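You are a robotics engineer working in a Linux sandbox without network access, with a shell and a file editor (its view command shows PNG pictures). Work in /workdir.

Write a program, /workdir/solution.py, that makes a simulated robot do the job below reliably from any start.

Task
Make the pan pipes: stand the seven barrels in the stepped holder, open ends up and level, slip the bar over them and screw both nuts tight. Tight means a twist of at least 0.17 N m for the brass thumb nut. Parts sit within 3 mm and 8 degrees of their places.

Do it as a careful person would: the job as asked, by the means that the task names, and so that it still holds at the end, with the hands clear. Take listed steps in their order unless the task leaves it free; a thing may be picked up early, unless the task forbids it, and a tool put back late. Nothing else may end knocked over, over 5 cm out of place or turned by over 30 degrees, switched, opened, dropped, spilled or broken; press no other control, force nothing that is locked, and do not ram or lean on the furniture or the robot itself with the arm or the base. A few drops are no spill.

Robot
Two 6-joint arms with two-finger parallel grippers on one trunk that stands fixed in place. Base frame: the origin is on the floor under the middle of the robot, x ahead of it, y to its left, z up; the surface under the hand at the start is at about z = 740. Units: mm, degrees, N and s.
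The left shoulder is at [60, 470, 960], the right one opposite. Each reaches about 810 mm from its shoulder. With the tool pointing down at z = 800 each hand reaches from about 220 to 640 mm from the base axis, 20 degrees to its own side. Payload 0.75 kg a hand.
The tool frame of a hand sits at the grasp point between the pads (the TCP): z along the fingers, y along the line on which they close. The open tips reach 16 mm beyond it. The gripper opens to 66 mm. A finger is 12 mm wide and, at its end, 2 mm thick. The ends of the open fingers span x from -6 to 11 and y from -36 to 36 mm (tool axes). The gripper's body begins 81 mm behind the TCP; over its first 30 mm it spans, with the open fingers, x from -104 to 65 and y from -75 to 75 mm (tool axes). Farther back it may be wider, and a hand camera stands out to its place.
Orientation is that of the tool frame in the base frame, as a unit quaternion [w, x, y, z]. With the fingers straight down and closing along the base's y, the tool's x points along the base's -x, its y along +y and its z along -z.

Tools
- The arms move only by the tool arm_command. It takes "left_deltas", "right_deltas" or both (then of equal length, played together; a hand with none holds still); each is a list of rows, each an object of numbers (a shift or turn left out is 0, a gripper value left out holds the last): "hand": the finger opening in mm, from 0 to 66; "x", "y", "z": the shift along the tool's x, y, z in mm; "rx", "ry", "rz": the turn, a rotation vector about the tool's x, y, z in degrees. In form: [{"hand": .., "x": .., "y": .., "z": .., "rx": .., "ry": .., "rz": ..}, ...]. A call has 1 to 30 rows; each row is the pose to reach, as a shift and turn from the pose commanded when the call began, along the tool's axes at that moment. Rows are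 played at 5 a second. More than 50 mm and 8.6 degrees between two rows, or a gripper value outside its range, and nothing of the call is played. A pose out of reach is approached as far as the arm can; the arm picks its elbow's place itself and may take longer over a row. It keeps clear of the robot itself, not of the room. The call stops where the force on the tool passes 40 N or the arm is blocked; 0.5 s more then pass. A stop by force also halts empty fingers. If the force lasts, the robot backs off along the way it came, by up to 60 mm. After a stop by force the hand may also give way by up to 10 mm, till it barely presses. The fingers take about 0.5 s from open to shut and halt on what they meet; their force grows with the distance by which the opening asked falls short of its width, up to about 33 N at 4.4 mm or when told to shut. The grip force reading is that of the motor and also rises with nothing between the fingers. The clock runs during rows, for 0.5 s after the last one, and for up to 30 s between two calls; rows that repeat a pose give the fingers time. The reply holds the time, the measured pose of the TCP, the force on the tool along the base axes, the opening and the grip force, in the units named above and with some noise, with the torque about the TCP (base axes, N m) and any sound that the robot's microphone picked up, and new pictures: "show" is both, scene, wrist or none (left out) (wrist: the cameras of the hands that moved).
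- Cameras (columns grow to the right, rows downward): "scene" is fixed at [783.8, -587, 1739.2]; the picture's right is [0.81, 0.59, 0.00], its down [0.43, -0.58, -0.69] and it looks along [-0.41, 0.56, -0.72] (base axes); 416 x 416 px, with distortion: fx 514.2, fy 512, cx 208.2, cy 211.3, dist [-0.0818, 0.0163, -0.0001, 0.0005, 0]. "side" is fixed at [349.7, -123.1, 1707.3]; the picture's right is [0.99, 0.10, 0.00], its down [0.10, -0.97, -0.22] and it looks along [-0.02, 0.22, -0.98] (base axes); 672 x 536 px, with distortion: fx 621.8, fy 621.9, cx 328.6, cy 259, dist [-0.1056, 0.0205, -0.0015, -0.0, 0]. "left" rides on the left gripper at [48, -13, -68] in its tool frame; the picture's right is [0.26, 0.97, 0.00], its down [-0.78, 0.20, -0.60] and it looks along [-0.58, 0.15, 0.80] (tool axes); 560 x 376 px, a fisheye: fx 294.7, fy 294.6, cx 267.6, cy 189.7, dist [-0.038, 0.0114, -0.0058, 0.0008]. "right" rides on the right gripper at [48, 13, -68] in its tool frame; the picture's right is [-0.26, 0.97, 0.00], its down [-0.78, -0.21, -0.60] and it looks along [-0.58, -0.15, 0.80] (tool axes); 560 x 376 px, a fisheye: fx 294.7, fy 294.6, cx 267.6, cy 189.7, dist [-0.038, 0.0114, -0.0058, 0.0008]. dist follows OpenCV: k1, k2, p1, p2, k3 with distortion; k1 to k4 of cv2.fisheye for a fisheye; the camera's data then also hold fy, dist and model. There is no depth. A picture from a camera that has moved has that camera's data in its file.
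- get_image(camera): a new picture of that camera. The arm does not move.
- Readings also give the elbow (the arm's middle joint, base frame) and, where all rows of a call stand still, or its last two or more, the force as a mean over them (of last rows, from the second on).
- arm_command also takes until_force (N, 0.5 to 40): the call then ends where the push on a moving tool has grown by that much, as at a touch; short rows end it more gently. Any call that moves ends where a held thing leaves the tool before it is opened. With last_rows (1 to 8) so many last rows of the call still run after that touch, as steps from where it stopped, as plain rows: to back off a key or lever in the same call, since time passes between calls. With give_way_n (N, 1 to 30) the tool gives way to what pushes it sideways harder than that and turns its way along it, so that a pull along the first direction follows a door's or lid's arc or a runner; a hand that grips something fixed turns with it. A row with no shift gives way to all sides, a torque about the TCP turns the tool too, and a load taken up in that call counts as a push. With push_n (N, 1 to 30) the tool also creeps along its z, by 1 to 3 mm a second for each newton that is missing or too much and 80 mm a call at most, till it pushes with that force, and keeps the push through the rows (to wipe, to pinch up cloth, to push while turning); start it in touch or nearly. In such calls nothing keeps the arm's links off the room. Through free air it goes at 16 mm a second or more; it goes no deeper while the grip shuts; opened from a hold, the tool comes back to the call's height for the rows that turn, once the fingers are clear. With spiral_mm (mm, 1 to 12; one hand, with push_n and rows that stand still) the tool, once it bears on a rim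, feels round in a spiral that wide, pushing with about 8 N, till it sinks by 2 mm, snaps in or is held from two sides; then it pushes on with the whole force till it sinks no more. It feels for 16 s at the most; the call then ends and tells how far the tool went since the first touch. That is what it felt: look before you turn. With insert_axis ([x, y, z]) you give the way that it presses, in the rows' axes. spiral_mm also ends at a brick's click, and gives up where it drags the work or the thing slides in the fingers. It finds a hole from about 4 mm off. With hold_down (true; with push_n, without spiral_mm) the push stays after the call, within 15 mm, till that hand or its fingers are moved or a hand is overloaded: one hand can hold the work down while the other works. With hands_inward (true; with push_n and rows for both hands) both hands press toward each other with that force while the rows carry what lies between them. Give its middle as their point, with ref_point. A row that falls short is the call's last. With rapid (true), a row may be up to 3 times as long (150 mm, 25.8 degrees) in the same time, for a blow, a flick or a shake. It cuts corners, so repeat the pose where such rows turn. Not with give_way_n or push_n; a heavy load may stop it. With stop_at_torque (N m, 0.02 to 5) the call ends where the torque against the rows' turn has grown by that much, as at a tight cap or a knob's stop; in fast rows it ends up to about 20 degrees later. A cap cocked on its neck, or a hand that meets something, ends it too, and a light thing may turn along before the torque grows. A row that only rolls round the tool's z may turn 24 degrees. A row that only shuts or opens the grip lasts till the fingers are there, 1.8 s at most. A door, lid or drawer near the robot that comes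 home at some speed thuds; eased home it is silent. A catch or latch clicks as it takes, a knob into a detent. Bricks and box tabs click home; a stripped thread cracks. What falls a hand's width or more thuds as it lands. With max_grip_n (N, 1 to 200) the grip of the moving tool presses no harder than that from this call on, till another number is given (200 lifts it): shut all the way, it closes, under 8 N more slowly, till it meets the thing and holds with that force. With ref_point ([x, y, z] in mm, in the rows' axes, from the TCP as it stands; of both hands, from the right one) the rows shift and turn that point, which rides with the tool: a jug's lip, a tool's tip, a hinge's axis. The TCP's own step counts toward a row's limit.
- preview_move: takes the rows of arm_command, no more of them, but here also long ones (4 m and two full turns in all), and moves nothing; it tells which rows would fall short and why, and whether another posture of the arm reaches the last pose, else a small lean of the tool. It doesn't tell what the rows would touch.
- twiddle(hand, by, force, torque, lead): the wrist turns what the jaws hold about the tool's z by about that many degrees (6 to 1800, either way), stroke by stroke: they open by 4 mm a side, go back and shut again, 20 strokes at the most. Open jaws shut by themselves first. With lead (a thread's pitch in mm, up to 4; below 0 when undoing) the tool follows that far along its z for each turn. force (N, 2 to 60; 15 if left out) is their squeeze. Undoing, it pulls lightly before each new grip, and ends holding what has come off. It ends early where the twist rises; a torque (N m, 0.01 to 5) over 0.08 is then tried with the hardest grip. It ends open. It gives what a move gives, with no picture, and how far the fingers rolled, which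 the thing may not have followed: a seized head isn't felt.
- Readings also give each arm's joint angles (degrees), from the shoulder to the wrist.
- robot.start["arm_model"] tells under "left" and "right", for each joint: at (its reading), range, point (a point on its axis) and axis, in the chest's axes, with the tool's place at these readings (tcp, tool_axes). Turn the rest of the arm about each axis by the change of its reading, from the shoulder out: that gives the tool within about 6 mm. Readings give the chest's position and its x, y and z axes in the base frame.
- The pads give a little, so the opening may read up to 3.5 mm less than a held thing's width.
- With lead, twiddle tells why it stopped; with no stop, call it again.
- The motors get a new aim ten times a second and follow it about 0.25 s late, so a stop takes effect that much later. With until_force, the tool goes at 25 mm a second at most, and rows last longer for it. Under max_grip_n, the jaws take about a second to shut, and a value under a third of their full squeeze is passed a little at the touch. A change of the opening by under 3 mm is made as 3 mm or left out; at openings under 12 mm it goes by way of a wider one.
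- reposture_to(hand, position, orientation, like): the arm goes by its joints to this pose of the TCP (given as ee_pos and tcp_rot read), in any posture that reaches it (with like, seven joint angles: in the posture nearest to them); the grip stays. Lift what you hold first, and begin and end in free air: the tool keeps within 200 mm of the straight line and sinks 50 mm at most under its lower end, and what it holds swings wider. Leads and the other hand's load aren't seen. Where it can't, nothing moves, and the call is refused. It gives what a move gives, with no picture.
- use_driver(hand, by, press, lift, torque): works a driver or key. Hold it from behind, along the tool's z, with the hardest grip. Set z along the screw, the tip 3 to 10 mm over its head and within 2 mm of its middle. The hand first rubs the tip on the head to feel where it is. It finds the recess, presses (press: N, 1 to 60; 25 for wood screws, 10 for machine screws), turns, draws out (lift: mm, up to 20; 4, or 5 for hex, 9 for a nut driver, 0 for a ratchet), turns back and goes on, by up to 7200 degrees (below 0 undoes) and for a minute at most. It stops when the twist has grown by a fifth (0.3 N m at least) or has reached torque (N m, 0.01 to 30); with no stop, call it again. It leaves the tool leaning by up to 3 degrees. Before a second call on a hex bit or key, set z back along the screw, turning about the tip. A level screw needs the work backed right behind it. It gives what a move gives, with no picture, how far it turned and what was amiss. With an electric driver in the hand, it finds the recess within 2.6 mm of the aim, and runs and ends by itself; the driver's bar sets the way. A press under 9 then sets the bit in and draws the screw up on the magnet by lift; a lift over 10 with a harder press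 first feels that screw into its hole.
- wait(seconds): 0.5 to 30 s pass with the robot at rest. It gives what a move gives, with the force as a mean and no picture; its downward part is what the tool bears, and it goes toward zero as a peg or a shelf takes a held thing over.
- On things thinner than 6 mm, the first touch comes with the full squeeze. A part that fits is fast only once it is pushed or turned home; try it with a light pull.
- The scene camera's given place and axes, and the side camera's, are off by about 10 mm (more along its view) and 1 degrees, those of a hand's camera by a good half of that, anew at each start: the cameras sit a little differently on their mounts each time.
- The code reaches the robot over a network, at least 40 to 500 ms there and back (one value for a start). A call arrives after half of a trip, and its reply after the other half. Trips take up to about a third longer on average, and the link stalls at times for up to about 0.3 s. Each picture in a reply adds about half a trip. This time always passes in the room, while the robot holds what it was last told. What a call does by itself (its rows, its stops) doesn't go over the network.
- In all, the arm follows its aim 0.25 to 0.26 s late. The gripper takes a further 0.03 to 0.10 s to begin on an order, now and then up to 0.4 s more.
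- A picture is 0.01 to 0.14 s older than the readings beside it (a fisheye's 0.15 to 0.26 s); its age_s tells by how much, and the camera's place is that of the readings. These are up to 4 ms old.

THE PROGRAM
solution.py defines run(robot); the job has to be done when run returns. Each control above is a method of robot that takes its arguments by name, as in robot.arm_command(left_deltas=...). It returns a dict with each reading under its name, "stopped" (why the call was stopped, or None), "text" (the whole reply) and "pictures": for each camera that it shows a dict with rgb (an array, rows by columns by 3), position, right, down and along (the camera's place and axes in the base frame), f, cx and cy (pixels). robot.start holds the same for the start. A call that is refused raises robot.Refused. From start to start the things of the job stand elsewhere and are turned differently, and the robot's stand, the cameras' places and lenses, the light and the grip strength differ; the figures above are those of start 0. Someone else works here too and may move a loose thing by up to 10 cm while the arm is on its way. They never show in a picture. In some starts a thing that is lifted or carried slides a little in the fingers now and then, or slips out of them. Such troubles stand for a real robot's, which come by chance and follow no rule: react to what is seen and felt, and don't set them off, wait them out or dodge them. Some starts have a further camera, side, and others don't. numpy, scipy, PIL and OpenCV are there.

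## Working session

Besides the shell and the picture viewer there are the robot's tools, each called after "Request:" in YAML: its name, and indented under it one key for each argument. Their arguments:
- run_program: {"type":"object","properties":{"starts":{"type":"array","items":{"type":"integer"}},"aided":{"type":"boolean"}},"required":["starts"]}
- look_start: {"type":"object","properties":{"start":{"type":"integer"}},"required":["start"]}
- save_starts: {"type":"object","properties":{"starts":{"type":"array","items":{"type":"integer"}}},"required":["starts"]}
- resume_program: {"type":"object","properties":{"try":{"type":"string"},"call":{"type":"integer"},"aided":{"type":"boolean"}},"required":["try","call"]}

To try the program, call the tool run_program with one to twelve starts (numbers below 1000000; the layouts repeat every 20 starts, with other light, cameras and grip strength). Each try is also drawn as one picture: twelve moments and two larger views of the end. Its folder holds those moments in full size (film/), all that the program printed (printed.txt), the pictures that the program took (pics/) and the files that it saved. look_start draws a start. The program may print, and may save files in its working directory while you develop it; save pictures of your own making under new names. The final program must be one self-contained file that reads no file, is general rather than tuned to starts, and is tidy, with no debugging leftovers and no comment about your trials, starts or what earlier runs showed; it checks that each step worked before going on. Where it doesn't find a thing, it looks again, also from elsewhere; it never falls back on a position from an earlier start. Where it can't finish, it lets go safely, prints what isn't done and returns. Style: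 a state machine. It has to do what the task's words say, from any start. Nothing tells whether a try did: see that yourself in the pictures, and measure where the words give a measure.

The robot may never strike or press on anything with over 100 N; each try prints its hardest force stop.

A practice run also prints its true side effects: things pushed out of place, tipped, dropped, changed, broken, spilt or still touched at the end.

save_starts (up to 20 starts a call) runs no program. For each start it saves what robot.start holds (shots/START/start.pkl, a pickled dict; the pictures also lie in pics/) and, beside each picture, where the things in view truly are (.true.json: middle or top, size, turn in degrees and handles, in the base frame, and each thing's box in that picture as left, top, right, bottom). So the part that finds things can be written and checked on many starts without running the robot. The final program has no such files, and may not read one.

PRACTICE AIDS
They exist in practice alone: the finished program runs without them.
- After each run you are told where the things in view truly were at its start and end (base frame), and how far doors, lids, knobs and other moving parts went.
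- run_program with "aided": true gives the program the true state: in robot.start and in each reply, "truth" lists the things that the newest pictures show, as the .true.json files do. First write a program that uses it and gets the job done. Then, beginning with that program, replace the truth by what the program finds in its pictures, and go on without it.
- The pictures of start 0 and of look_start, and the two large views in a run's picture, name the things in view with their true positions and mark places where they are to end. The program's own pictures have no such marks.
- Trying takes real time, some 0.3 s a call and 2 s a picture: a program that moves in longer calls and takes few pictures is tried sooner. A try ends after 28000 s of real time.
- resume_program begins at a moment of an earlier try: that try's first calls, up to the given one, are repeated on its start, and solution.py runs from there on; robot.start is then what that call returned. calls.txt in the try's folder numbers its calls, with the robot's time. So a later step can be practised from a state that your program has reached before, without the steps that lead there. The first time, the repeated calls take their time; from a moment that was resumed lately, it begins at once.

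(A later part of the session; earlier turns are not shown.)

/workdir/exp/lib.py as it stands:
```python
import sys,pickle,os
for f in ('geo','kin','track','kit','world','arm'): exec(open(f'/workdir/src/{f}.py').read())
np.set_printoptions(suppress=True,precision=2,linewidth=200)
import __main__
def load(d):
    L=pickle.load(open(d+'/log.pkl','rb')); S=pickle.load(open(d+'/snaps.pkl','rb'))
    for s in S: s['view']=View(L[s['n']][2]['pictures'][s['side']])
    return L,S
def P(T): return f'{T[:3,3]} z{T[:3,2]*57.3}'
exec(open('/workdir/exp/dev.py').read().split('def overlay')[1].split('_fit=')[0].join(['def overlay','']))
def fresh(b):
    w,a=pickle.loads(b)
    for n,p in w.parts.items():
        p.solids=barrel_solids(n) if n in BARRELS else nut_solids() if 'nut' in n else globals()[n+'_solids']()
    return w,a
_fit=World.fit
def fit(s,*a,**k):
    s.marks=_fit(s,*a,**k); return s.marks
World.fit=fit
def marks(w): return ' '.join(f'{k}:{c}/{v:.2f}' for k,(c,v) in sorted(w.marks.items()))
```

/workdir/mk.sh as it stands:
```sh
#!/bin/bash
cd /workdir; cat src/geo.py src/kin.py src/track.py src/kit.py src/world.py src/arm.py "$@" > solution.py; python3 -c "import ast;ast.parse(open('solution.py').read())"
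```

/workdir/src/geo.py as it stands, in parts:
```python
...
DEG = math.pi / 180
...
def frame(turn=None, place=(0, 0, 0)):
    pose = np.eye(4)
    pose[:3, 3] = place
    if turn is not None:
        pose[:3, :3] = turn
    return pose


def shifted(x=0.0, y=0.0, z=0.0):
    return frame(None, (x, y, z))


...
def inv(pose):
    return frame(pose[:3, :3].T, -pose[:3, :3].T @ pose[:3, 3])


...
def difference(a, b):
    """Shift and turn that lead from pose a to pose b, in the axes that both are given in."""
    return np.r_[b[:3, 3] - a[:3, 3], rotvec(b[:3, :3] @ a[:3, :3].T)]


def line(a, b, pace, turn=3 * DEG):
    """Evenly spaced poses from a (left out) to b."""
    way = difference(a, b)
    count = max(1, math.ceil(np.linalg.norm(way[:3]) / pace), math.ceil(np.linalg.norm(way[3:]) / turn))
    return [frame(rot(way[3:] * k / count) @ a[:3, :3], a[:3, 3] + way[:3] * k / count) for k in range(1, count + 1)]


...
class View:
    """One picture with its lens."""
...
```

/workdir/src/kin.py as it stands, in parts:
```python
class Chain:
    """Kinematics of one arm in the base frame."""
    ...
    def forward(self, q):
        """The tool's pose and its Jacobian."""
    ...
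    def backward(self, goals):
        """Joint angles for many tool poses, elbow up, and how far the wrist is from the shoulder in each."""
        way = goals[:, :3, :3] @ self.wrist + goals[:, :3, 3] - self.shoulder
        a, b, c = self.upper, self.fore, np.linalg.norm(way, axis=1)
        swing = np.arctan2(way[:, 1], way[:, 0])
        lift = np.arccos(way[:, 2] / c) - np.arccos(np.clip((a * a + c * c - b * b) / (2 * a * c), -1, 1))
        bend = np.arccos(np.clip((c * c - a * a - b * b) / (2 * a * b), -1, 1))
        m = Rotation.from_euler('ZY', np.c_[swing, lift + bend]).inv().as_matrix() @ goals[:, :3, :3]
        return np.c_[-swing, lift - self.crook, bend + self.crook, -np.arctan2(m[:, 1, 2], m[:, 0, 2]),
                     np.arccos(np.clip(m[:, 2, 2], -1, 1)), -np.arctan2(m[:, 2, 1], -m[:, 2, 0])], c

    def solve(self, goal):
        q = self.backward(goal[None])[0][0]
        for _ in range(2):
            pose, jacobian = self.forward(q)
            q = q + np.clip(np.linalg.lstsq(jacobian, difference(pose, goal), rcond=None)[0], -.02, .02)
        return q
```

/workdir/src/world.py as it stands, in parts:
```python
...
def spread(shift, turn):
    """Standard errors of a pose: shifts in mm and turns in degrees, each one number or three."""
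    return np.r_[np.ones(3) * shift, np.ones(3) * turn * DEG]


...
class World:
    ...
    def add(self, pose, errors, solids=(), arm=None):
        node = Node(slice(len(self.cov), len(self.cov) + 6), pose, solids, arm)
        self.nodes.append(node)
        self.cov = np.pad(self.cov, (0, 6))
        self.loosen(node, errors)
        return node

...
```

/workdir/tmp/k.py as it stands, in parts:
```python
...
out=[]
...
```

```bash
cd /workdir && cat exp/t2.py exp/t3.py exp/t5.py exp/t6.py; cat tmp/f1.py tmp/f2.py tmp/k.py; cat up.py
```

```text
def run(robot):
    robot=Rec(robot)
    try:
        w,arms=setup(robot,('left',)); a=arms['left']; name='green'; depth=18; hole='orange'
        L=BARRELS[name][0]; part=w.parts[name]
        def G(up): return hand_pose(part.pose[:3,3]+[0,0,L+up],-.3)@shifted(-3,0,depth-15.4)
        a.swing(a.joints(G(200-L)),hand=30); a.slide(G(depth+12),15,hold=2,show='wrist'); w.observe(a,a.view,ALL)
        a.slide(G(depth+3),3)
        for z in (9,0): a.ease(G(z)[:3,3]-a.tool()[:3,3],2); print('  err',difference(G(z),a.tool())[:3])
        a.still(4,hand=0); T=inv(a.tool())@part.pose; T[1,3]=0
        w.put(part,T,spread((.4,.15,.4),(.3,2,1)),a,shifted(3,0,10)); print('  in hand',P(part.pose))
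        a.slide(shifted(z=25)@a.tool(),4); a.slide(shifted(z=150-w.pose_of(name)[2,3])@a.tool(),15,hold=2,show='wrist'); w.observe(a,a.view,ALL); print('  in hand',P(part.pose))
        def M(): return apply(w.pose_of('holder'),hole_mouth(hole))
        def at(up,off=(0,0)):
            b=w.pose_of(name); fix=rot(np.cross(b[:3,2],UP))
            return frame(fix@b[:3,:3],M()+[*off,up])@inv(part.pose)
        def tip(): return w.pose_of(name)[:3,3]-M()
        a.swing(a.joints(at(150-hole_mouth(hole)[2]))); a.slide(at(30),10)
        for off in [(0,0),(1,0),(-1,0),(0,1),(0,-1),(1.8,0),(-1.8,0),(0,1.8),(0,-1.8),(2.5,0),(0,2.5)]:
            print('OFF',off)
            a.slide(at(22,off),3); a.slide(at(12,off),2,hold=1,show='wrist'); w.observe(a,a.view,ALL); print('  in hand',P(part.pose),'holder',P(w.pose_of('holder')),'tip',tip())
            for z in (7,2): a.ease(np.array([*off,z])-tip()); print('   ',z,tip())
            if max(off)==2.5:
                r=a.still(2,push_n=8,spiral_mm=4); a.lose_aim(); print('   spiral',tip(),r['text'].split('chest position')[0][-400:],r['text'].split('chest axes')[1][60:])
            else:
              for dz in (3,3,5): a.ease(np.array([0,0,-dz])); print('    d',dz,tip(),a.reply['left_force'])
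            a.slide(at(22,off),3,learn=False)
    finally: robot.dump()
def say(r):
    t=r['text']; print('   >>',r['stopped'],'|',t.split('time_s')[0][:600].replace('\n',' '),'|',t.split('chest axes')[1][60:500].replace('\n',' '), 'keys',[k for k in r if not k.startswith(('left','right','chest'))])
def truth(r,name,b):
    return [(np.array(t['centre'])-b,t['tilt'],t['yaw']) for t in r.get('truth',[]) if name in t['name']]
def run(robot):
    robot=Rec(robot)
    try:
        import os; print(os.getcwd(), os.path.exists('/workdir/mk.sh'))
        tr=robot.start['truth']; print(type(tr), str(tr)[:300])
        b=np.array([t for t in tr if 'board' in t['name']][0]['centre'],float); b[2]=740
        w,arms=setup(robot,('left',)); a=arms['left']; part=w.parts['bar']
        def G(up): return part.pose@hand_pose([0,0,15.4-2+up],-math.pi/2)@shifted(-3,0,0)
        a.swing(a.joints(G(130)),hand=44); a.slide(G(35),15,hold=2,show='wrist'); w.observe(a,a.view,ALL)
        a.slide(G(18),3)
        for z in (9,0): a.ease(G(z)[:3,3]-a.tool()[:3,3],2); print('  err',difference(G(z),a.tool()))
        a.still(4,hand=0); print('width',a.width,a.grip); T=inv(a.tool())@part.pose; print('  in hand',P(T),T[:3,1]*57.3)
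        w.put(part,T,spread(1,1.),a)
        a.slide(shifted(z=25)@a.tool(),4,hold=2,show='wrist'); w.observe(a,a.view,ALL,4); print('  in hand',P(part.pose),part.pose[:3,1]*57.3)
        a.slide(shifted(z=150-w.pose_of('bar')[2,3])@a.tool(),15,hold=2,show='wrist'); w.observe(a,a.view,ALL); print('  in hand',P(part.pose),part.pose[:3,1]*57.3)
        def at(up): return w.pose_of('holder')@shifted(z=122+up)@inv(part.pose)
        def tip():
            T=inv(w.pose_of('holder'))@w.pose_of('bar'); return apply(T,[[0,88,0],[0,-88,0]])-[[0,88,122],[0,-88,122]]
        a.swing(a.joints(at(35))); a.slide(at(22),3,hold=1,show='wrist'); w.observe(a,a.view,ALL); print('  in hand',P(part.pose),part.pose[:3,1]*57.3,tip().ravel())
        a.slide(at(12),2,hold=1,show='wrist'); w.observe(a,a.view,ALL); print('  in hand',P(part.pose),part.pose[:3,1]*57.3,tip().ravel())
        for z in (7,2): a.ease(np.array([0,0,z])-tip().mean(0)); print('   ',z,tip().ravel())
        for dz in (3,3,5,5,5):
            a.ease(np.array([0,0,-dz]),hold=1,show='wrist'); w.loosen(part,spread(.3,(1,.1,.1))); w.observe(a,a.view,ALL,4); print('    d',dz,tip().ravel(),a.reply['left_force'],truth(a.reply,'bar',b))
        a.still(3,hand=44); w.put(part,w.pose_of('holder')@shifted(z=102),spread(1,1)); a.slide(shifted(z=60)@a.tool(),5,hold=1,show='wrist'); print(w.observe(a,a.view,ALL,4),P(part.pose),truth(a.reply,'bar',b))
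        c=[n for n in truth(robot.start,'nut',b) if n[0][1]>0][0][0]; print('nut',c)
        w.add_part('nut',shifted(c[0],c[1],c[2]-7),nut_solids(),spread((1,1,.2),(.5,.5,0))); nut=w.parts['nut']; AL=ALL+['nut']
        az=-.4
        def G(up): return hand_pose(nut.pose[:3,3]+[0,0,15.4+3+up],az)
        a.swing(a.joints(G(170)),hand=40); a.slide(G(80),15,hold=2,show='wrist'); w.observe(a,a.view,AL); a.slide(G(30),8,hold=2,show='wrist'); w.observe(a,a.view,AL); print(P(nut.pose))
        a.slide(G(18),3)
        for z in (9,0): a.ease(G(z)[:3,3]-a.tool()[:3,3],2); print('  err',difference(G(z),a.tool()))
        a.still(4,hand=0); print('width',a.width,a.grip); T=inv(a.tool())@nut.pose; T[1,3]=0; print('  in hand',P(T))
        w.put(nut,T,spread((1,.2,.5),(.5,2,0)),a,shifted(0,0,7))
        a.slide(shifted(z=25)@a.tool(),4,hold=2,show='wrist'); w.observe(a,a.view,AL,4); print('  in hand',P(nut.pose))
        a.slide(shifted(z=160-w.pose_of('nut')[2,3])@a.tool(),15)
        def M(): return apply(w.pose_of('holder'),[0,88,122])
        def at(up):
            n=w.pose_of('nut'); return frame(rot(np.cross(n[:3,2],UP))@n[:3,:3],M()+[0,0,up])@inv(nut.pose)
        def tip(): return w.pose_of('nut')[:3,3]-M()
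        a.swing(a.joints(at(38))); a.slide(at(25),3,hold=1,show='wrist'); w.observe(a,a.view,AL); a.slide(at(12),2,hold=1,show='wrist'); w.observe(a,a.view,AL); print('  in hand',P(nut.pose),tip())
        for z in (7,2): a.ease(np.array([0,0,z])-tip()); print('   ',z,tip())
        for dz in (2,2,2,2): a.ease(np.array([0,0,-dz])); print('    d',dz,tip(),a.reply['left_force'])
        a.still(1,show='wrist'); w.observe(a,a.view,AL); print('  in hand',P(nut.pose),tip(),truth(a.reply,'nut',b))
        for k in range(5):
            r=robot.twiddle(hand='left',by=720,lead=1.0,torque=.3); say(r); a.read(r); a.lose_aim(); print('  tool',P(a.tool()),a.width,r['time_s'],r['left_moment'],r['left_force'],r['left_joint angles'])
            r=robot.get_image(camera='left'); print(truth(r,'nut',b))
    finally: robot.dump()
def fresh(b,robot):
    w,a=pickle.loads(b)
    for n,p in w.parts.items():
        p.solids=barrel_solids(n) if n in BARRELS else nut_solids() if 'nut' in n else globals()[n+'_solids']()
    a.robot=robot; a.read(robot.start)
    return w,a
def truth(r,name,b):
    return [(np.array(t['centre'])-b,t['tilt'],t['yaw']) for t in r.get('truth',[]) if name in t['name']]
def run(robot):
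    robot=Rec(robot)
    try:
        w,a=fresh(pickle.load(open('/workdir/runs/015_start5/snaps.pkl','rb'))[-1]['after'],robot); nut=w.parts['nut']; AL=ALL+['nut']; b=np.array([348,45,740])
        C=shifted(45,88,110.3); T=a.tool(); az=math.atan2(-T[1,0],-T[0,0])
        def G(phi): return C@hand_pose([0,0,15.4+2],az-phi*DEG)@shifted(-3.5,0,0)
        a.slide(G(0),1); a.ease(G(0)[:3,3]-a.tool()[:3,3]); print(difference(G(0),a.tool()))
        a.still(4,hand=0); phi=0
        def turn(by,pace,**o):
            nonlocal phi
            path=[a.q]; n=math.ceil(abs(by)/pace)
            for k in range(1,n+1): path.append(a.joints(G(phi+by*k/n),path[-1]))
            ok=a.play(path[1:],learn=False,**o); phi+=by; r=a.reply
            T=a.tool(); real=(az-math.atan2(-T[1,0],-T[0,0]))/DEG%360
            print(f'  phi {phi:.1f} real {real:.1f} lag {(a.chain.solve(a.aim,a.q)[5]-a.q[5])/DEG:.2f}',r['left_moment'],r['left_force'],a.width,apply(T,[3.5,0,0]),truth(r,'nut',b)[:1],r['text'].split('chest axes')[1][66:].replace('\n',' ')[:150])
            if not ok: phi=real
            return ok
        turn(20,4,hold=2); turn(20,4,hold=2); turn(10,1,hold=2,show='wrist')
        for thr in (.05,.08,.11,.14,.17,.2,.23,.26,.3):
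            print('thr',thr); turn(-1.5,1,hold=1); turn(29,1,show='wrist',stop_at_torque=thr)
        for k in range(3): turn(60,8,show='wrist')
        a.still(3,hand=36,show='wrist'); print(truth(a.reply,'nut',b)[:1]); a.lose_aim()
        a.slide(shifted(z=50)@a.tool(),5)
    finally: robot.dump()
def truth(r,name,b):
    return [(np.array(t['centre'])-b,t['tilt'],t['yaw']) for t in r.get('truth',[]) if name in t['name']]
def run(robot):
    robot=Rec(robot)
    try:
        tr=robot.start['truth']
        b=np.array([t for t in tr if 'board' in t['name']][0]['centre'],float); b[2]=740
        c,tilt,_=max(truth(robot.start,'nut',b),key=lambda n:n[1]); side='left' if c[1]>0 else 'right'; print(c,tilt)
        w,arms=setup(robot,(side,)); a=arms[side]; sg=1 if c[1]>0 else -1
        for up,az,t,back in [(220,0,0,80),(150,0,0,40),(150,-1,0,30),(150,1,0,30),(100,0,0,20),(100,-1.5,0,20),(100,1.5,0,20),(60,0,0,0),(60,-1.5,0,0),(60,1.5,0,0)]:
            if tilt==180 and up<150: up+=50
            q=a.joints(hand_pose(c+[0,0,up],-sg*.5+az,t)@shifted(back,0,0))
            if q is None or abs(q[5])>3: continue
            a.swing(q,hold=2,show='wrist',hand=50); w.observe(a,a.view,ALL,4)
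        a.slide(shifted(z=100)@a.tool(),15)
        if tilt==90:
            for k in (0,1):
                T=inv(w.site.pose)@frame(np.array([[1,0,0],[0,0,1],[0,-1,0.]]),(350,-20,1230))@yawed(-k*math.pi/2)
                q=a.joints(T,np.radians([10,0,130,60,60,0])*[1,1,1,1,1,1]); print(q,np.degrees(a.q))
                w_,x,y,z=np.roll(Rotation.from_matrix((w.site.pose@T)[:3,:3]).as_quat(),1)
                r=robot.reposture_to(hand=side,position=list((w.site.pose@T)[:3,3]),orientation=[w_,x,y,z]); a.read(r); a.lose_aim()
                a.still(3,hand=36,show='both'); robot.get_image(camera='side')
    finally: robot.dump()
exec(open('/workdir/exp/lib.py').read()); exec(open('/workdir/src/blob.py').read())
import time
out=[]
for d,idx in [('018_start0',[2,3,6,11]),('018_start11',[2,3,6,11]),('018_start17',[4,5,6,11]),('013_start5',[2,3,4,16])]:
    L,S=load('/workdir/runs/'+d)
    for i in idx:
        sn=S[i]; w,a=fresh(sn['after']); v=sn['view']; w.parts.pop('nut',None); names,parts,_=w.scene(a); cam=a.tool()@a.mount.pose
        t=time.time(); p=Patch(v,cam,parts,nut_solids(),np.zeros(2),(560,376),2); bl=p.blobs(); t=time.time()-t
        o=[]
        for r,ang in bl:
            r=cam[:3,:3]@r; k=(18-cam[2,3])/r[2]
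            if k>0 and ang*k*k>40: o.append(f'{cam[:3,3]+r*k} {ang*k*k:.0f}')
        print(d,i,f'{t:.2f}',o)
        e=p.evidence.reshape(p.pixels.shape[:2]); im=v.rgb[::2,::2,::-1]*.8; im[...,2]+=np.maximum(e,0)*200; im[...,0]+=(abs(e)<.4)*80
        out.append(np.clip(im,0,255).astype(np.uint8))
cv2.imwrite('/workdir/v/a.png',cv2.resize(np.vstack([np.hstack(out[k:k+4]) for k in range(0,16,4)]),None,fx=1.5,fy=1.5))
exec(open('/workdir/exp/lib.py').read()); exec(open('/workdir/src/blob.py').read())
import time
def patch(sn,c,R=26):
    w,a=fresh(sn['after']); v=sn['view']; w.parts.pop('nut',None); names,parts,_=w.scene(a); cam=a.tool()@a.mount.pose
    p=apply(inv(cam),c); r=1.15*v.focus[0]*R/np.linalg.norm(p)
    return Patch(v,cam,parts,nut_solids(),v.project(p)-r,(2*r,2*r),r/28)
def standing(axis,centre,mid=8):
    y=unit(np.cross(UP,axis)) if abs(axis[2])<.9999 else np.array([0,1.,0])
    return frame(np.stack([np.cross(y,axis),y,axis],1),centre)@shifted(z=-mid)
AX=[UP,-UP]+[np.array([math.sin(t)*math.cos(a),math.sin(t)*math.sin(a),math.cos(t)]) for t in np.radians([45,90,135]) for a in np.arange(12)*math.pi/6]
rng=np.random.default_rng(0)
for d,c,pairs in [('018_start0',(-93,-273,13),[(6,7),(7,8),(6,8),(9,10),(9,11),(10,11),(12,13),(12,14),(6,10)]),('018_start11',(55,-270,11),[(6,7),(7,8),(6,8),(9,10),(9,11),(10,11),(12,13),(12,14),(6,10)]),('018_start17',(146,143,7),[(6,7),(7,8),(6,8),(9,10),(9,11),(10,11),(12,13),(12,14),(6,10)]),('013_start5',(-57,200,18),[(16,17),(2,16),(4,17),(2,4)])]:
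    L,S=load('/workdir/runs/'+d)
    for pr in pairs:
        t=time.time(); c0=np.array(c)+rng.normal(size=3)*[2,2,2]
        ps=[patch(S[i],c0) for i in pr]
        f=lambda T: sum(p.score(T)[0] for p in ps)
        M=np.diag([1,1,1,.08,.08,.08])
        _,T0=climb(f,standing(UP,c0),(0,0,8),M[:3],4); c0=apply(T0,(0,0,8))
        H=sorted([standing(a,c0) for a in AX],key=f)[-3:]+[standing(UP,c0),standing(-UP,c0)]
        res=sorted([climb(f,T,(0,0,8),M,2) for T in H],key=lambda r:-r[0]); T=res[0][1]; sc=sum(p.score(T) for p in ps)
        other=[r for r in res if r[1][:3,2]@T[:3,2]<.8]
        print(d,pr,f'{time.time()-t:.1f}s err',apply(T,(0,0,7))-c,'tilt %.0f az %.0f'%(tilt_of(T)/DEG,math.atan2(T[1,2],T[0,2])/DEG),'q %.2f'%(sc[0]/sc[1]),'next %.2f tilt %.0f'%(other[0][0]/sc[1],tilt_of(other[0][1])/DEG) if other else '')
exec(open('/workdir/exp/lib.py').read())
rng=np.random.default_rng(0)
for s in (0,7,13):
    st=pickle.load(open(f'/workdir/shots/{s}/start.pkl','rb'))
    for k in('left','right'):
        c=Chain(st['arm_model'][k],np.array(st['chest position']))
        Q=np.radians(rng.uniform([-60,-20,35,-100,15,-170],[60,60,130,100,120,170],(50,6))); T=np.array([c.forward(q)[0] for q in Q])
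        G,_=c.backward(T); print(s,k,c.upper,c.fore,c.crook/DEG,abs(G-Q).max(0)/DEG,max(abs(c.solve(t)-q).max() for t,q in zip(T,Q))/DEG, st['chest axes'])
st=pickle.load(open('/workdir/shots/0/start.pkl','rb')); print(st['pictures']['scene'].keys())
out=[]
for cam in('side','scene'):
  v=View(st['pictures'][cam]); im=cv2.resize(np.clip((v.rgb[...,::-1]/255)**.6*270,0,255).astype(np.uint8),None,fx=1.5,fy=1.5)
  for x,z,col in((190,833,(0,0,255)),(220,833,(0,255,255)),(225,740,(0,255,0))):
    for p in v.project(apply(inv(v.given),[(x,y,z) for y in range(-600,600,25)])): cv2.circle(im,tuple((p*1.5).astype(int)),1,col,-1)
  out.append(np.pad(im,((0,804-im.shape[0]),(0,0),(0,0))))
cv2.imwrite('/workdir/v/a.png',np.hstack(out))
import sys, cv2, numpy as np
# usage: up.py out scale file[:x0,y0,x1,y1] ...
out=sys.argv[1]; s=float(sys.argv[2]); ims=[]
cols=None
for a in sys.argv[3:]:
    if a.startswith('c='): cols=int(a[2:]); continue
    f,*b=a.split(':'); im=cv2.imread(f)
    if b:
        x0,y0,x1,y1=map(int,b[0].split(',')); im=im[y0:y1,x0:x1]
    ims.append(cv2.resize(im,None,fx=s,fy=s,interpolation=cv2.INTER_CUBIC if s>=1 else cv2.INTER_AREA))
cols=cols or len(ims)
h=max(i.shape[0] for i in ims); w=max(i.shape[1] for i in ims)
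if cols>=len(ims):
    o=np.hstack([np.pad(i,((0,h-i.shape[0]),(0,2),(0,0))) for i in ims])
else:
    rows=(len(ims)+cols-1)//cols
    o=np.zeros((rows*(h+2),cols*(w+2),3),np.uint8)
    for k,i in enumerate(ims):
        r,c=divmod(k,cols); o[r*(h+2):r*(h+2)+i.shape[0],c*(w+2):c*(w+2)+i.shape[1]]=i
cv2.imwrite(out,o)
```

View /workdir/start0/pics/000_scene.png

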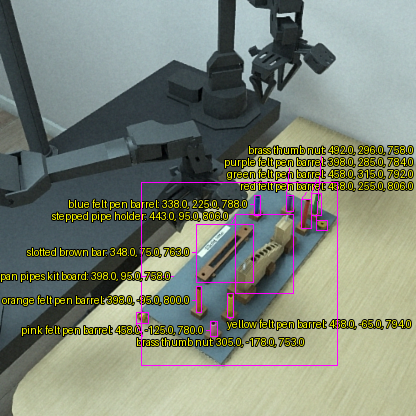

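View /workdir/start0/pics/000_right.png

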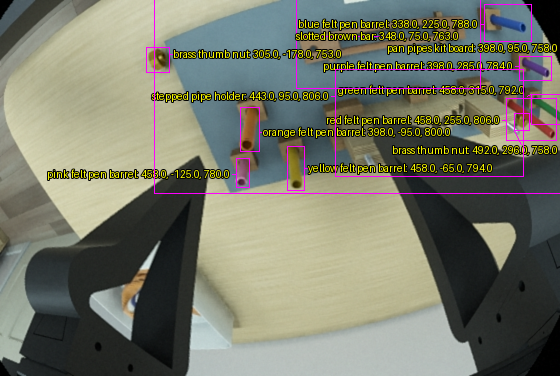

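```bash
cd /workdir && python3 - <<'E'
import pickle,numpy as np
st=pickle.load(open('shots/0/start.pkl','rb'))
for k in('left','right'):
    m=st['arm_model'][k]; print(k); 
    for a,r,p,x in zip(m['at'],m['range'],m['point'],m['axis']): print('  ',a,r,p,x)
print(st['text'][:200]); print(st.keys())
E
grep -h -i "reach" runs/*/printed.txt | sort | uniq -c | sort -rn | head -8; grep -h "stopped" runs/*/printed.txt | cut -c1-200 | sed 's/[0-9]\+/N/g' | sort | uniq -c | sort -rn | head; cat shots/0/pics/000_scene.true.json | head -c 900; ls runs/013_start5 | head -30
```

```text
left
   38.25 [-175.0, 175.0] [60.0, 470.0, -48.0] [0.0, 0.0, -1.0]
   -0.81 [-104.0, 70.0] [60.0, 470.0, 0.0] [0.619, 0.7854, 0.0]
   0.0 [0.0, 0.0] [60.0, 470.0, 0.0] [0.0, 0.0, 0.0]
   80.86 [2.0, 178.0] [103.4, 435.8, 300.8] [0.619, 0.7854, 0.0]
   0.02 [-175.0, 175.0] [258.1, 313.8, 335.4] [-0.7735, 0.6097, -0.1728]
   101.13 [-105.0, 126.0] [335.5, 252.8, 352.7] [0.6191, 0.7853, -0.0003]
   38.15 [-175.0, 175.0] [333.8, 254.2, 247.9] [0.0164, -0.0125, 0.9998]
right
   55.44 [-175.0, 175.0] [60.0, -470.0, -48.1] [0.0, 0.0, 1.0]
   32.73 [-104.0, 70.0] [60.0, -470.0, 0.0] [-0.8235, 0.5673, 0.0]
   0.0 [0.0, 0.0] [60.0, -470.0, 0.0] [0.0, 0.0, 0.0]
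   55.16 [2.0, 178.0] [180.4, -295.2, 220.2] [-0.8235, 0.5673, 0.0]
   0.06 [-175.0, 175.0] [293.8, -130.6, 227.5] [0.5669, 0.823, 0.0367]
   93.49 [-105.0, 126.0] [350.5, -48.3, 231.2] [-0.8236, 0.5672, 0.0011]
   55.0 [-175.0, 175.0] [349.0, -50.3, 126.5] [-0.0146, -0.0193, -0.9997]
time_s: 0.0
left_ee_pos: [332.2, 255.6, 1113.1]
left_tcp_rot: [-0.008, 0.0, 1.0, 0.006]
left_force: [-0.6, -0.4, 0.3]
left_moment: [-0.01, -0.02, -0.04]
left_grip_width: 66.1
left_grip_force: 0.1
left
dict_keys(['stopped', 'text', 'time_s', 'left_ee_pos', 'left_tcp_rot', 'left_force', 'left_moment', 'left_grip_width', 'left_grip_force', 'left_joint angles', 'left_elbow', 'right_ee_pos', 'right_tcp_rot', 'right_force', 'right_moment', 'right_grip_width', 'right_grip_force', 'right_joint angles', 'right_elbow', 'chest position', 'chest axes', 'pictures', 'arm_model'])
      1    !reach 8 ['left hand out of reach, approached as far as the arm can: row 1 (row 1: joint 6 at its end (1 is at the shoulder); short by 1.0 mm and 15.0 degrees)']
      1    !reach 6 ['left hand out of reach, approached as far as the arm can: row 5 (row 5: joint 6 at its end (1 is at the shoulder); short by 1.0 mm and 16.0 degrees)']
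      1    !reach 23 ['left hand out of reach, approached as far as the arm can: row 1 (row 1: joint 6 at its end (1 is at the shoulder); short by 4.0 mm and 15.0 degrees)']
      1    !reach 21 ['left hand out of reach, approached as far as the arm can: row 1 (row 1: joint 6 at its end (1 is at the shoulder); short by 1.0 mm and 20.0 degrees)']
      1    !reach 18 ['left hand out of reach, approached as far as the arm can: row 1 (row 1: joint 6 at its end (1 is at the shoulder); short by 1.0 mm and 15.0 degrees)']
      1    !reach 16 ['left hand out of reach, approached as far as the arm can: row 1 (row 1: joint 6 at its end (1 is at the shoulder); short by 2.0 mm and 21.0 degrees)']
      1    !reach 13 ['left hand out of reach, approached as far as the arm can: row 1 (row 1: joint 6 at its end (1 is at the shoulder); short by 1.0 mm and 15.0 degrees)']
      1    !reach 11 ['left hand out of reach, approached as far as the arm can: row 1 (row 1: joint 6 at its end (1 is at the shoulder); short by 2.0 mm and 20.0 degrees)']
     11    !stopped N stopped in row N (left hand): the torque grew by the amount asked; the commanded pose is now the measured one
      3    >> None |  | s rolled: N.N strokes: N keys ['stopped', 'text', 'time_s', 'fingers rolled', 'strokes', 'truth', 'pictures']
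      2 ['stopped', 'text', 'time_s', 'left_ee_pos', 'left_tcp_rot', 'left_force', 'left_mean force', 'left_moment', 'left_grip_width', 'left_grip_force', 'left_joint angles', 'left_elbow', 'right_ee_pos', 'r
      2    !stopped N the grip shut on nothing
      1 stopped in row N (left hand): it sank and bears again, or is held from two sides; the commanded pose is now the measured one
      1 dict_keys(['stopped', 'text', 'time_s', 'left_ee_pos', 'left_tcp_rot', 'left_force', 'left_moment', 'left_grip_width', 'left_grip_force', 'left_joint angles', 'left_elbow', 'right_ee_pos', 'right_tcp_
      1 dict_keys(['stopped', 'text', 'taken', 'truth', 'pictures']) taken
      1    roll N jN N.N lag N.N [N.N, N.N, -N.N] [-N.N, N.N, N.N] N.N N.N [ N.N  N.N N.N ] z[ -N.N   N.N -N.N ] N.N stopped in row N (left hand): the torque grew by the amount asked; th
      1    >> the grip shut on nothing |  | , N.N]] fingers rolled: N.N strokes: N stopped: the grip shut on nothing keys ['stopped', 'text', 'time_s', 'fingers rolled', 'strokes', 'truth', 'pictures']
      1    >> the grip shut on nothing |  |  fingers rolled: N.N strokes: N stopped: the grip shut on nothing keys ['stopped', 'text', 'time_s', 'fingers rolled', 'strokes', 'truth', 'pictures']
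{"time_s": 0.0, "things": [{"name": "red felt pen barrel", "centre": [458.0, 255.0, 806.0], "size": [12.0, 12.0, 110.0], "yaw": -90.0, "tilt": 0, "foot_top_z": [751.0, 861.0], "box": [301, 199, 311, 228]}, {"name": "orange felt pen barrel", "centre": [398.0, -95.0, 800.0], "size": [12.0, 12.0, 98.0], "yaw": -90.0, "tilt": 0, "foot_top_z": [751.0, 849.0], "box": [196, 286, 201, 312]}, {"name": "yellow felt pen barrel", "centre": [458.0, -65.0, 794.0], "size": [12.0, 12.0, 87.0], "yaw": -90.0, "tilt": 0, "foot_top_z": [751.0, 838.0], "box": [227, 293, 233, 317]}, {"name": "green felt pen barrel", "centre": [458.0, 315.0, 792.0], "size": [12.0, 12.0, 82.0], "yaw": -90.0, "tilt": 0, "foot_top_z": [751.0, 833.0], "box": [311, 193, 321, 215]}, {"name": "blue felt pen barrel", "centre": [338.0, 225.0, 788.0], "size": [12.0, 12.0, 73.0], "yaw": -90.0, "tilt": 0, "foot_top_z": [751.0, 824.0], "bocalls.txt
film
film.png
log.pkl
o0000_left.jpg
o0000_right.jpg
o0003_left.jpg
o0004_left.jpg
o0005_left.jpg
o0007_left.jpg
o0012_left.jpg
o0013_left.jpg
o0015_left.jpg
o0016_left.jpg
o0019_left.jpg
o0020_left.jpg
o0021_left.jpg
o0022_left.jpg
o0023_left.jpg
o0025_left.jpg
o0027_left.jpg
o0028_left.jpg
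o0033_left.jpg
o0036_left.jpg
o0037_left.jpg
o0044_left.jpg
pics
printed.txt
snaps.pkl
solution.py
```

```bash
cd /workdir && python3 - <<'E'
import re
s=open('src/kin.py').read()
s=s.replace('''        """Joint angles for many tool poses, elbow up, and how far the wrist is from the shoulder in each."""''','''        """Joint angles for many tool poses, elbow up. The arm is straight for those that are too far."""''')
s=s.replace('''        return np.c_[-swing, lift - self.crook, bend + self.crook, -np.arctan2(m[:, 1, 2], m[:, 0, 2]),
                     np.arccos(np.clip(m[:, 2, 2], -1, 1)), -np.arctan2(m[:, 2, 1], -m[:, 2, 0])], c
''','''        way = np.sign(self.axes[0, 2])
        return np.c_[way * swing, lift - self.crook, bend + self.crook, way * np.arctan2(m[:, 1, 2], m[:, 0, 2]),
                     np.arccos(np.clip(m[:, 2, 2], -1, 1)), way * np.arctan2(m[:, 2, 1], -m[:, 2, 0])]
''').replace("        way = np.sign(self.axes[0, 2])","        sign = np.sign(self.axes[0, 2])").replace("way * swing","sign * swing").replace("way * np.arctan2","sign * np.arctan2")
s=s.replace("q = self.backward(goal[None])[0][0]","q = self.backward(goal[None])[0]")
open('src/kin.py','w').write(s)
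E
cat > src/arm.py <<'E'
# ---------------------------------------------------------------- one arm

PLAY = np.array([.28, .8, .48, .12, .17, .38]) * DEG


class Trouble(Exception):
    """A step did not work out."""


class Stopped(Trouble):
    """The robot ended a move early."""


class Arm:
    """Moves the true tool frame through poses in the board's frame, making up for joint offsets and friction."""

    def __init__(self, robot, world, side):
        self.robot, self.world, self.side = robot, world, side
        self.chain = Chain(robot.start['arm_model'][side], np.array(robot.start['chest position']))
        self.low, self.high = (self.chain.limits + [8 * DEG, -8 * DEG]).T
        self.low[2:5] = self.chain.crook + 21 * DEG, -120 * DEG, 20 * DEG
        self.high[2:4] = 145 * DEG, 120 * DEG
        self.read(robot.start)
        self.lose_aim()
        self.q_seen = self.q
        self.bias = world.add(np.zeros(6), np.array([1.5, 1.5, 2, 3, 3, 3]) * DEG)
        self.slack = world.add(np.eye(4), spread(0, 0))
        self.mount = world.add(inv(self.aim) @ self.view.given, spread((5, 5, 10), .5))

    def read(self, reply):
        w, x, y, z = reply[self.side + '_tcp_rot']
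        told = frame(Rotation.from_quat([x, y, z, w]).as_matrix(), reply[self.side + '_ee_pos'])
        q = np.radians(reply[self.side + '_joint angles'])[self.chain.used]
        pose, jacobian = self.chain.forward(q)
        weighted = jacobian.T / spread(.1, .04) ** 2
        self.q = q + np.linalg.solve(weighted @ jacobian + np.eye(6) / (.04 * DEG) ** 2, weighted @ difference(pose, told))
        self.width = reply[self.side + '_grip_width']
        if self.side in reply['pictures']:
            self.view = View(reply['pictures'][self.side])

    def lose_aim(self):
        self.sag, self.heading = np.zeros(6), np.zeros(6)
        self.aim = self.chain.forward(self.q)[0]

    def tool(self, q=None):
        pose = self.chain.forward((self.q if q is None else q) + self.bias.pose)[0]
        return inv(self.world.site.pose) @ pose @ self.slack.pose

    def camera(self):
        return self.tool() @ self.mount.pose

    def joints(self, pose):
        """Joint readings at which the tool truly has this pose."""
        return self.chain.solve(self.world.site.pose @ pose @ inv(self.slack.pose)) - self.bias.pose

    def postures(self, poses):
        """The same, roughly, for many poses."""
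        return self.chain.backward(self.world.site.pose @ poses) - self.bias.pose

    def room(self, q):
        """Degrees left to the nearest end of a joint's comfortable range."""
        return np.minimum(q - self.low, self.high - q).min(-1) / DEG

    def allows(self, q):
        return self.room(q) > -7

    def strain(self, poses):
        """How awkward each of many poses is; inf where it is out of reach."""
        room = self.room(self.postures(poses))
        return np.where(room > 0, np.maximum(1 - room / 15, 0) ** 2, np.inf)

    def command(self, poses, hand=None, look=False, **options):
        """Pass through these commanded poses, in as many calls as that takes."""
        steps = [step for a, b in zip([self.aim] + poses, poses) for step in line(a, b, 48, 8.4 * DEG)]
        while steps:
            start, rows, step = inv(self.aim), [], np.zeros(6)
            while steps and len(rows) < 30 and np.linalg.norm(step[3:]) < 169 * DEG:
                self.aim = steps.pop(0)
                step = difference(np.eye(4), start @ self.aim)
                rows.append(dict(zip(('x', 'y', 'z', 'rx', 'ry', 'rz'), np.r_[step[:3], step[3:] / DEG].tolist())))
                if hand is not None:
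                    rows[-1]['hand'] = float(hand)
            reply = self.robot.arm_command(**{self.side + '_deltas': rows}, **options,
                                           show='wrist' if look and not steps else 'none')
            self.read(reply)
            if reply['stopped'] or 'out of reach' in reply['text']:
                self.lose_aim()
                raise Stopped(reply['stopped'] or f'the {self.side} arm fell short')

    def play(self, path, hold=0, learn=True, **options):
        """Follow joint readings. Each aim leads by the friction that the joint has to overcome."""
        aims, start = [], self.q
        for last, q in zip([start] + path, path):
            self.heading = np.clip(self.heading + (q - last) / (.12 * DEG), -1, 1)
            aims.append(q + self.sag + PLAY * self.heading)
        self.command([self.chain.forward(aim)[0] for aim in aims + aims[-1:] * hold], **options)
        if learn:
            lag = aims[-1] - self.q
            sliding = (abs(self.heading) == 1) & (abs(self.q - start) > .3 * DEG)
            self.sag = np.where(sliding, lag - PLAY * self.heading, np.clip(self.sag, lag - PLAY, lag + PLAY))
            self.heading = np.clip((lag - self.sag) / PLAY, -1, 1)

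    def follow(self, poses, **options):
        path = [self.joints(pose) for pose in poses]
        if not self.allows(np.array(path)).all():
            raise Trouble(f'the {self.side} arm does not reach')
        self.play(path, **options)

    def slide(self, pose, pace=8.0, **options):
        """Go straight to a pose, by so many mm a row."""
        self.follow(line(self.tool(), pose, pace), **options)

    def sweep(self, goal):
        """The joints' shortest way to these readings, easing in and out."""
        way = difference(self.tool(), self.tool(goal))
        count = 2 + math.ceil(max(np.linalg.norm(way[:3]) / 20, np.linalg.norm(way[3:]) / (4.5 * DEG),
                                  abs(goal - self.q).sum() / (9 * DEG)))
        return [self.q + (goal - self.q) * (1 - math.cos(k * math.pi / count)) / 2 for k in range(1, count + 1)]

    def still(self, rows=1, **options):
        self.command([self.aim] * rows, **options)

    def ease(self, shift, pace=1.0, hold=0, **options):
        """Shift slowly with the commanded orientation untouched, which is the steadiest way to move."""
        jacobian = self.chain.forward(self.q)[1]
        shift = self.world.site.pose[:3, :3] @ shift
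        swing = np.linalg.solve(jacobian, np.r_[shift, 0, 0, 0])[0]
        heading = np.clip(self.heading[0] + swing / (.05 * DEG), -1, 1)
        shift = shift + jacobian[:3, 0] * PLAY[0] * (heading - self.heading[0])
        poses = line(self.aim, shifted(*shift) @ self.aim, pace)
        self.command(poses + poses[-1:] * hold, **options)
        lag = self.chain.solve(self.aim)[0] - self.q[0]
        self.sag[0] = np.clip(self.sag[0], lag - PLAY[0], lag + PLAY[0])
        self.heading[0] = (lag - self.sag[0]) / PLAY[0]


E
sed -i 's/G,_=c.backward(T)/G=c.backward(T)/' tmp/k.py; python3 tmp/k.py
```

```text
0 left 305.8330263395372 300.0883536560524 11.218962297084158 [0.02 0.04 0.08 0.14 0.06 0.18] 7.236779677827569e-10 [[1.0, 0.0004, 0.0], [-0.0004, 1.0, 0.0], [0.0, 0.0, 1.0]]
0 right 305.8418545588553 300.0243656771896 11.217175685582584 [0.02 0.02 0.04 0.14 0.05 0.19] 8.951734762072697e-10 [[1.0, 0.0004, 0.0], [-0.0004, 1.0, 0.0], [0.0, 0.0, 1.0]]
7 left 305.85624074064594 299.98103273373795 11.219015257765959 [0.01 0.02 0.05 0.14 0.05 0.19] 1.4839832032772477e-09 [[1.0, 0.0, 0.0], [0.0, 1.0, 0.0], [0.0, 0.0, 1.0]]
7 right 305.82100974262704 299.98363288686267 11.232645373155558 [0.02 0.01 0.01 0.16 0.06 0.18] 9.450572958313435e-10 [[1.0, 0.0, 0.0], [0.0, 1.0, 0.0], [0.0, 0.0, 1.0]]
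13 left 305.8129657159748 300.0089498664998 11.225679532456027 [0.16 0.03 0.05 0.13 0.07 0.19] 2.814498282064518e-09 [[1.0, 0.0, 0.0], [0.0, 1.0, 0.0], [0.0, 0.0, 1.0]]
13 right 305.84241040117377 300.0374809919588 11.230610074929272 [0.04 0.03 0.07 0.12 0.06 0.14] 4.3174757578994656e-10 [[1.0, 0.0, 0.0], [0.0, 1.0, 0.0], [0.0, 0.0, 1.0]]
dict_keys(['position', 'right', 'down', 'along', 'f', 'cx', 'cy', 'fy', 'dist', 'model', 'age_s', 'rgb'])
```

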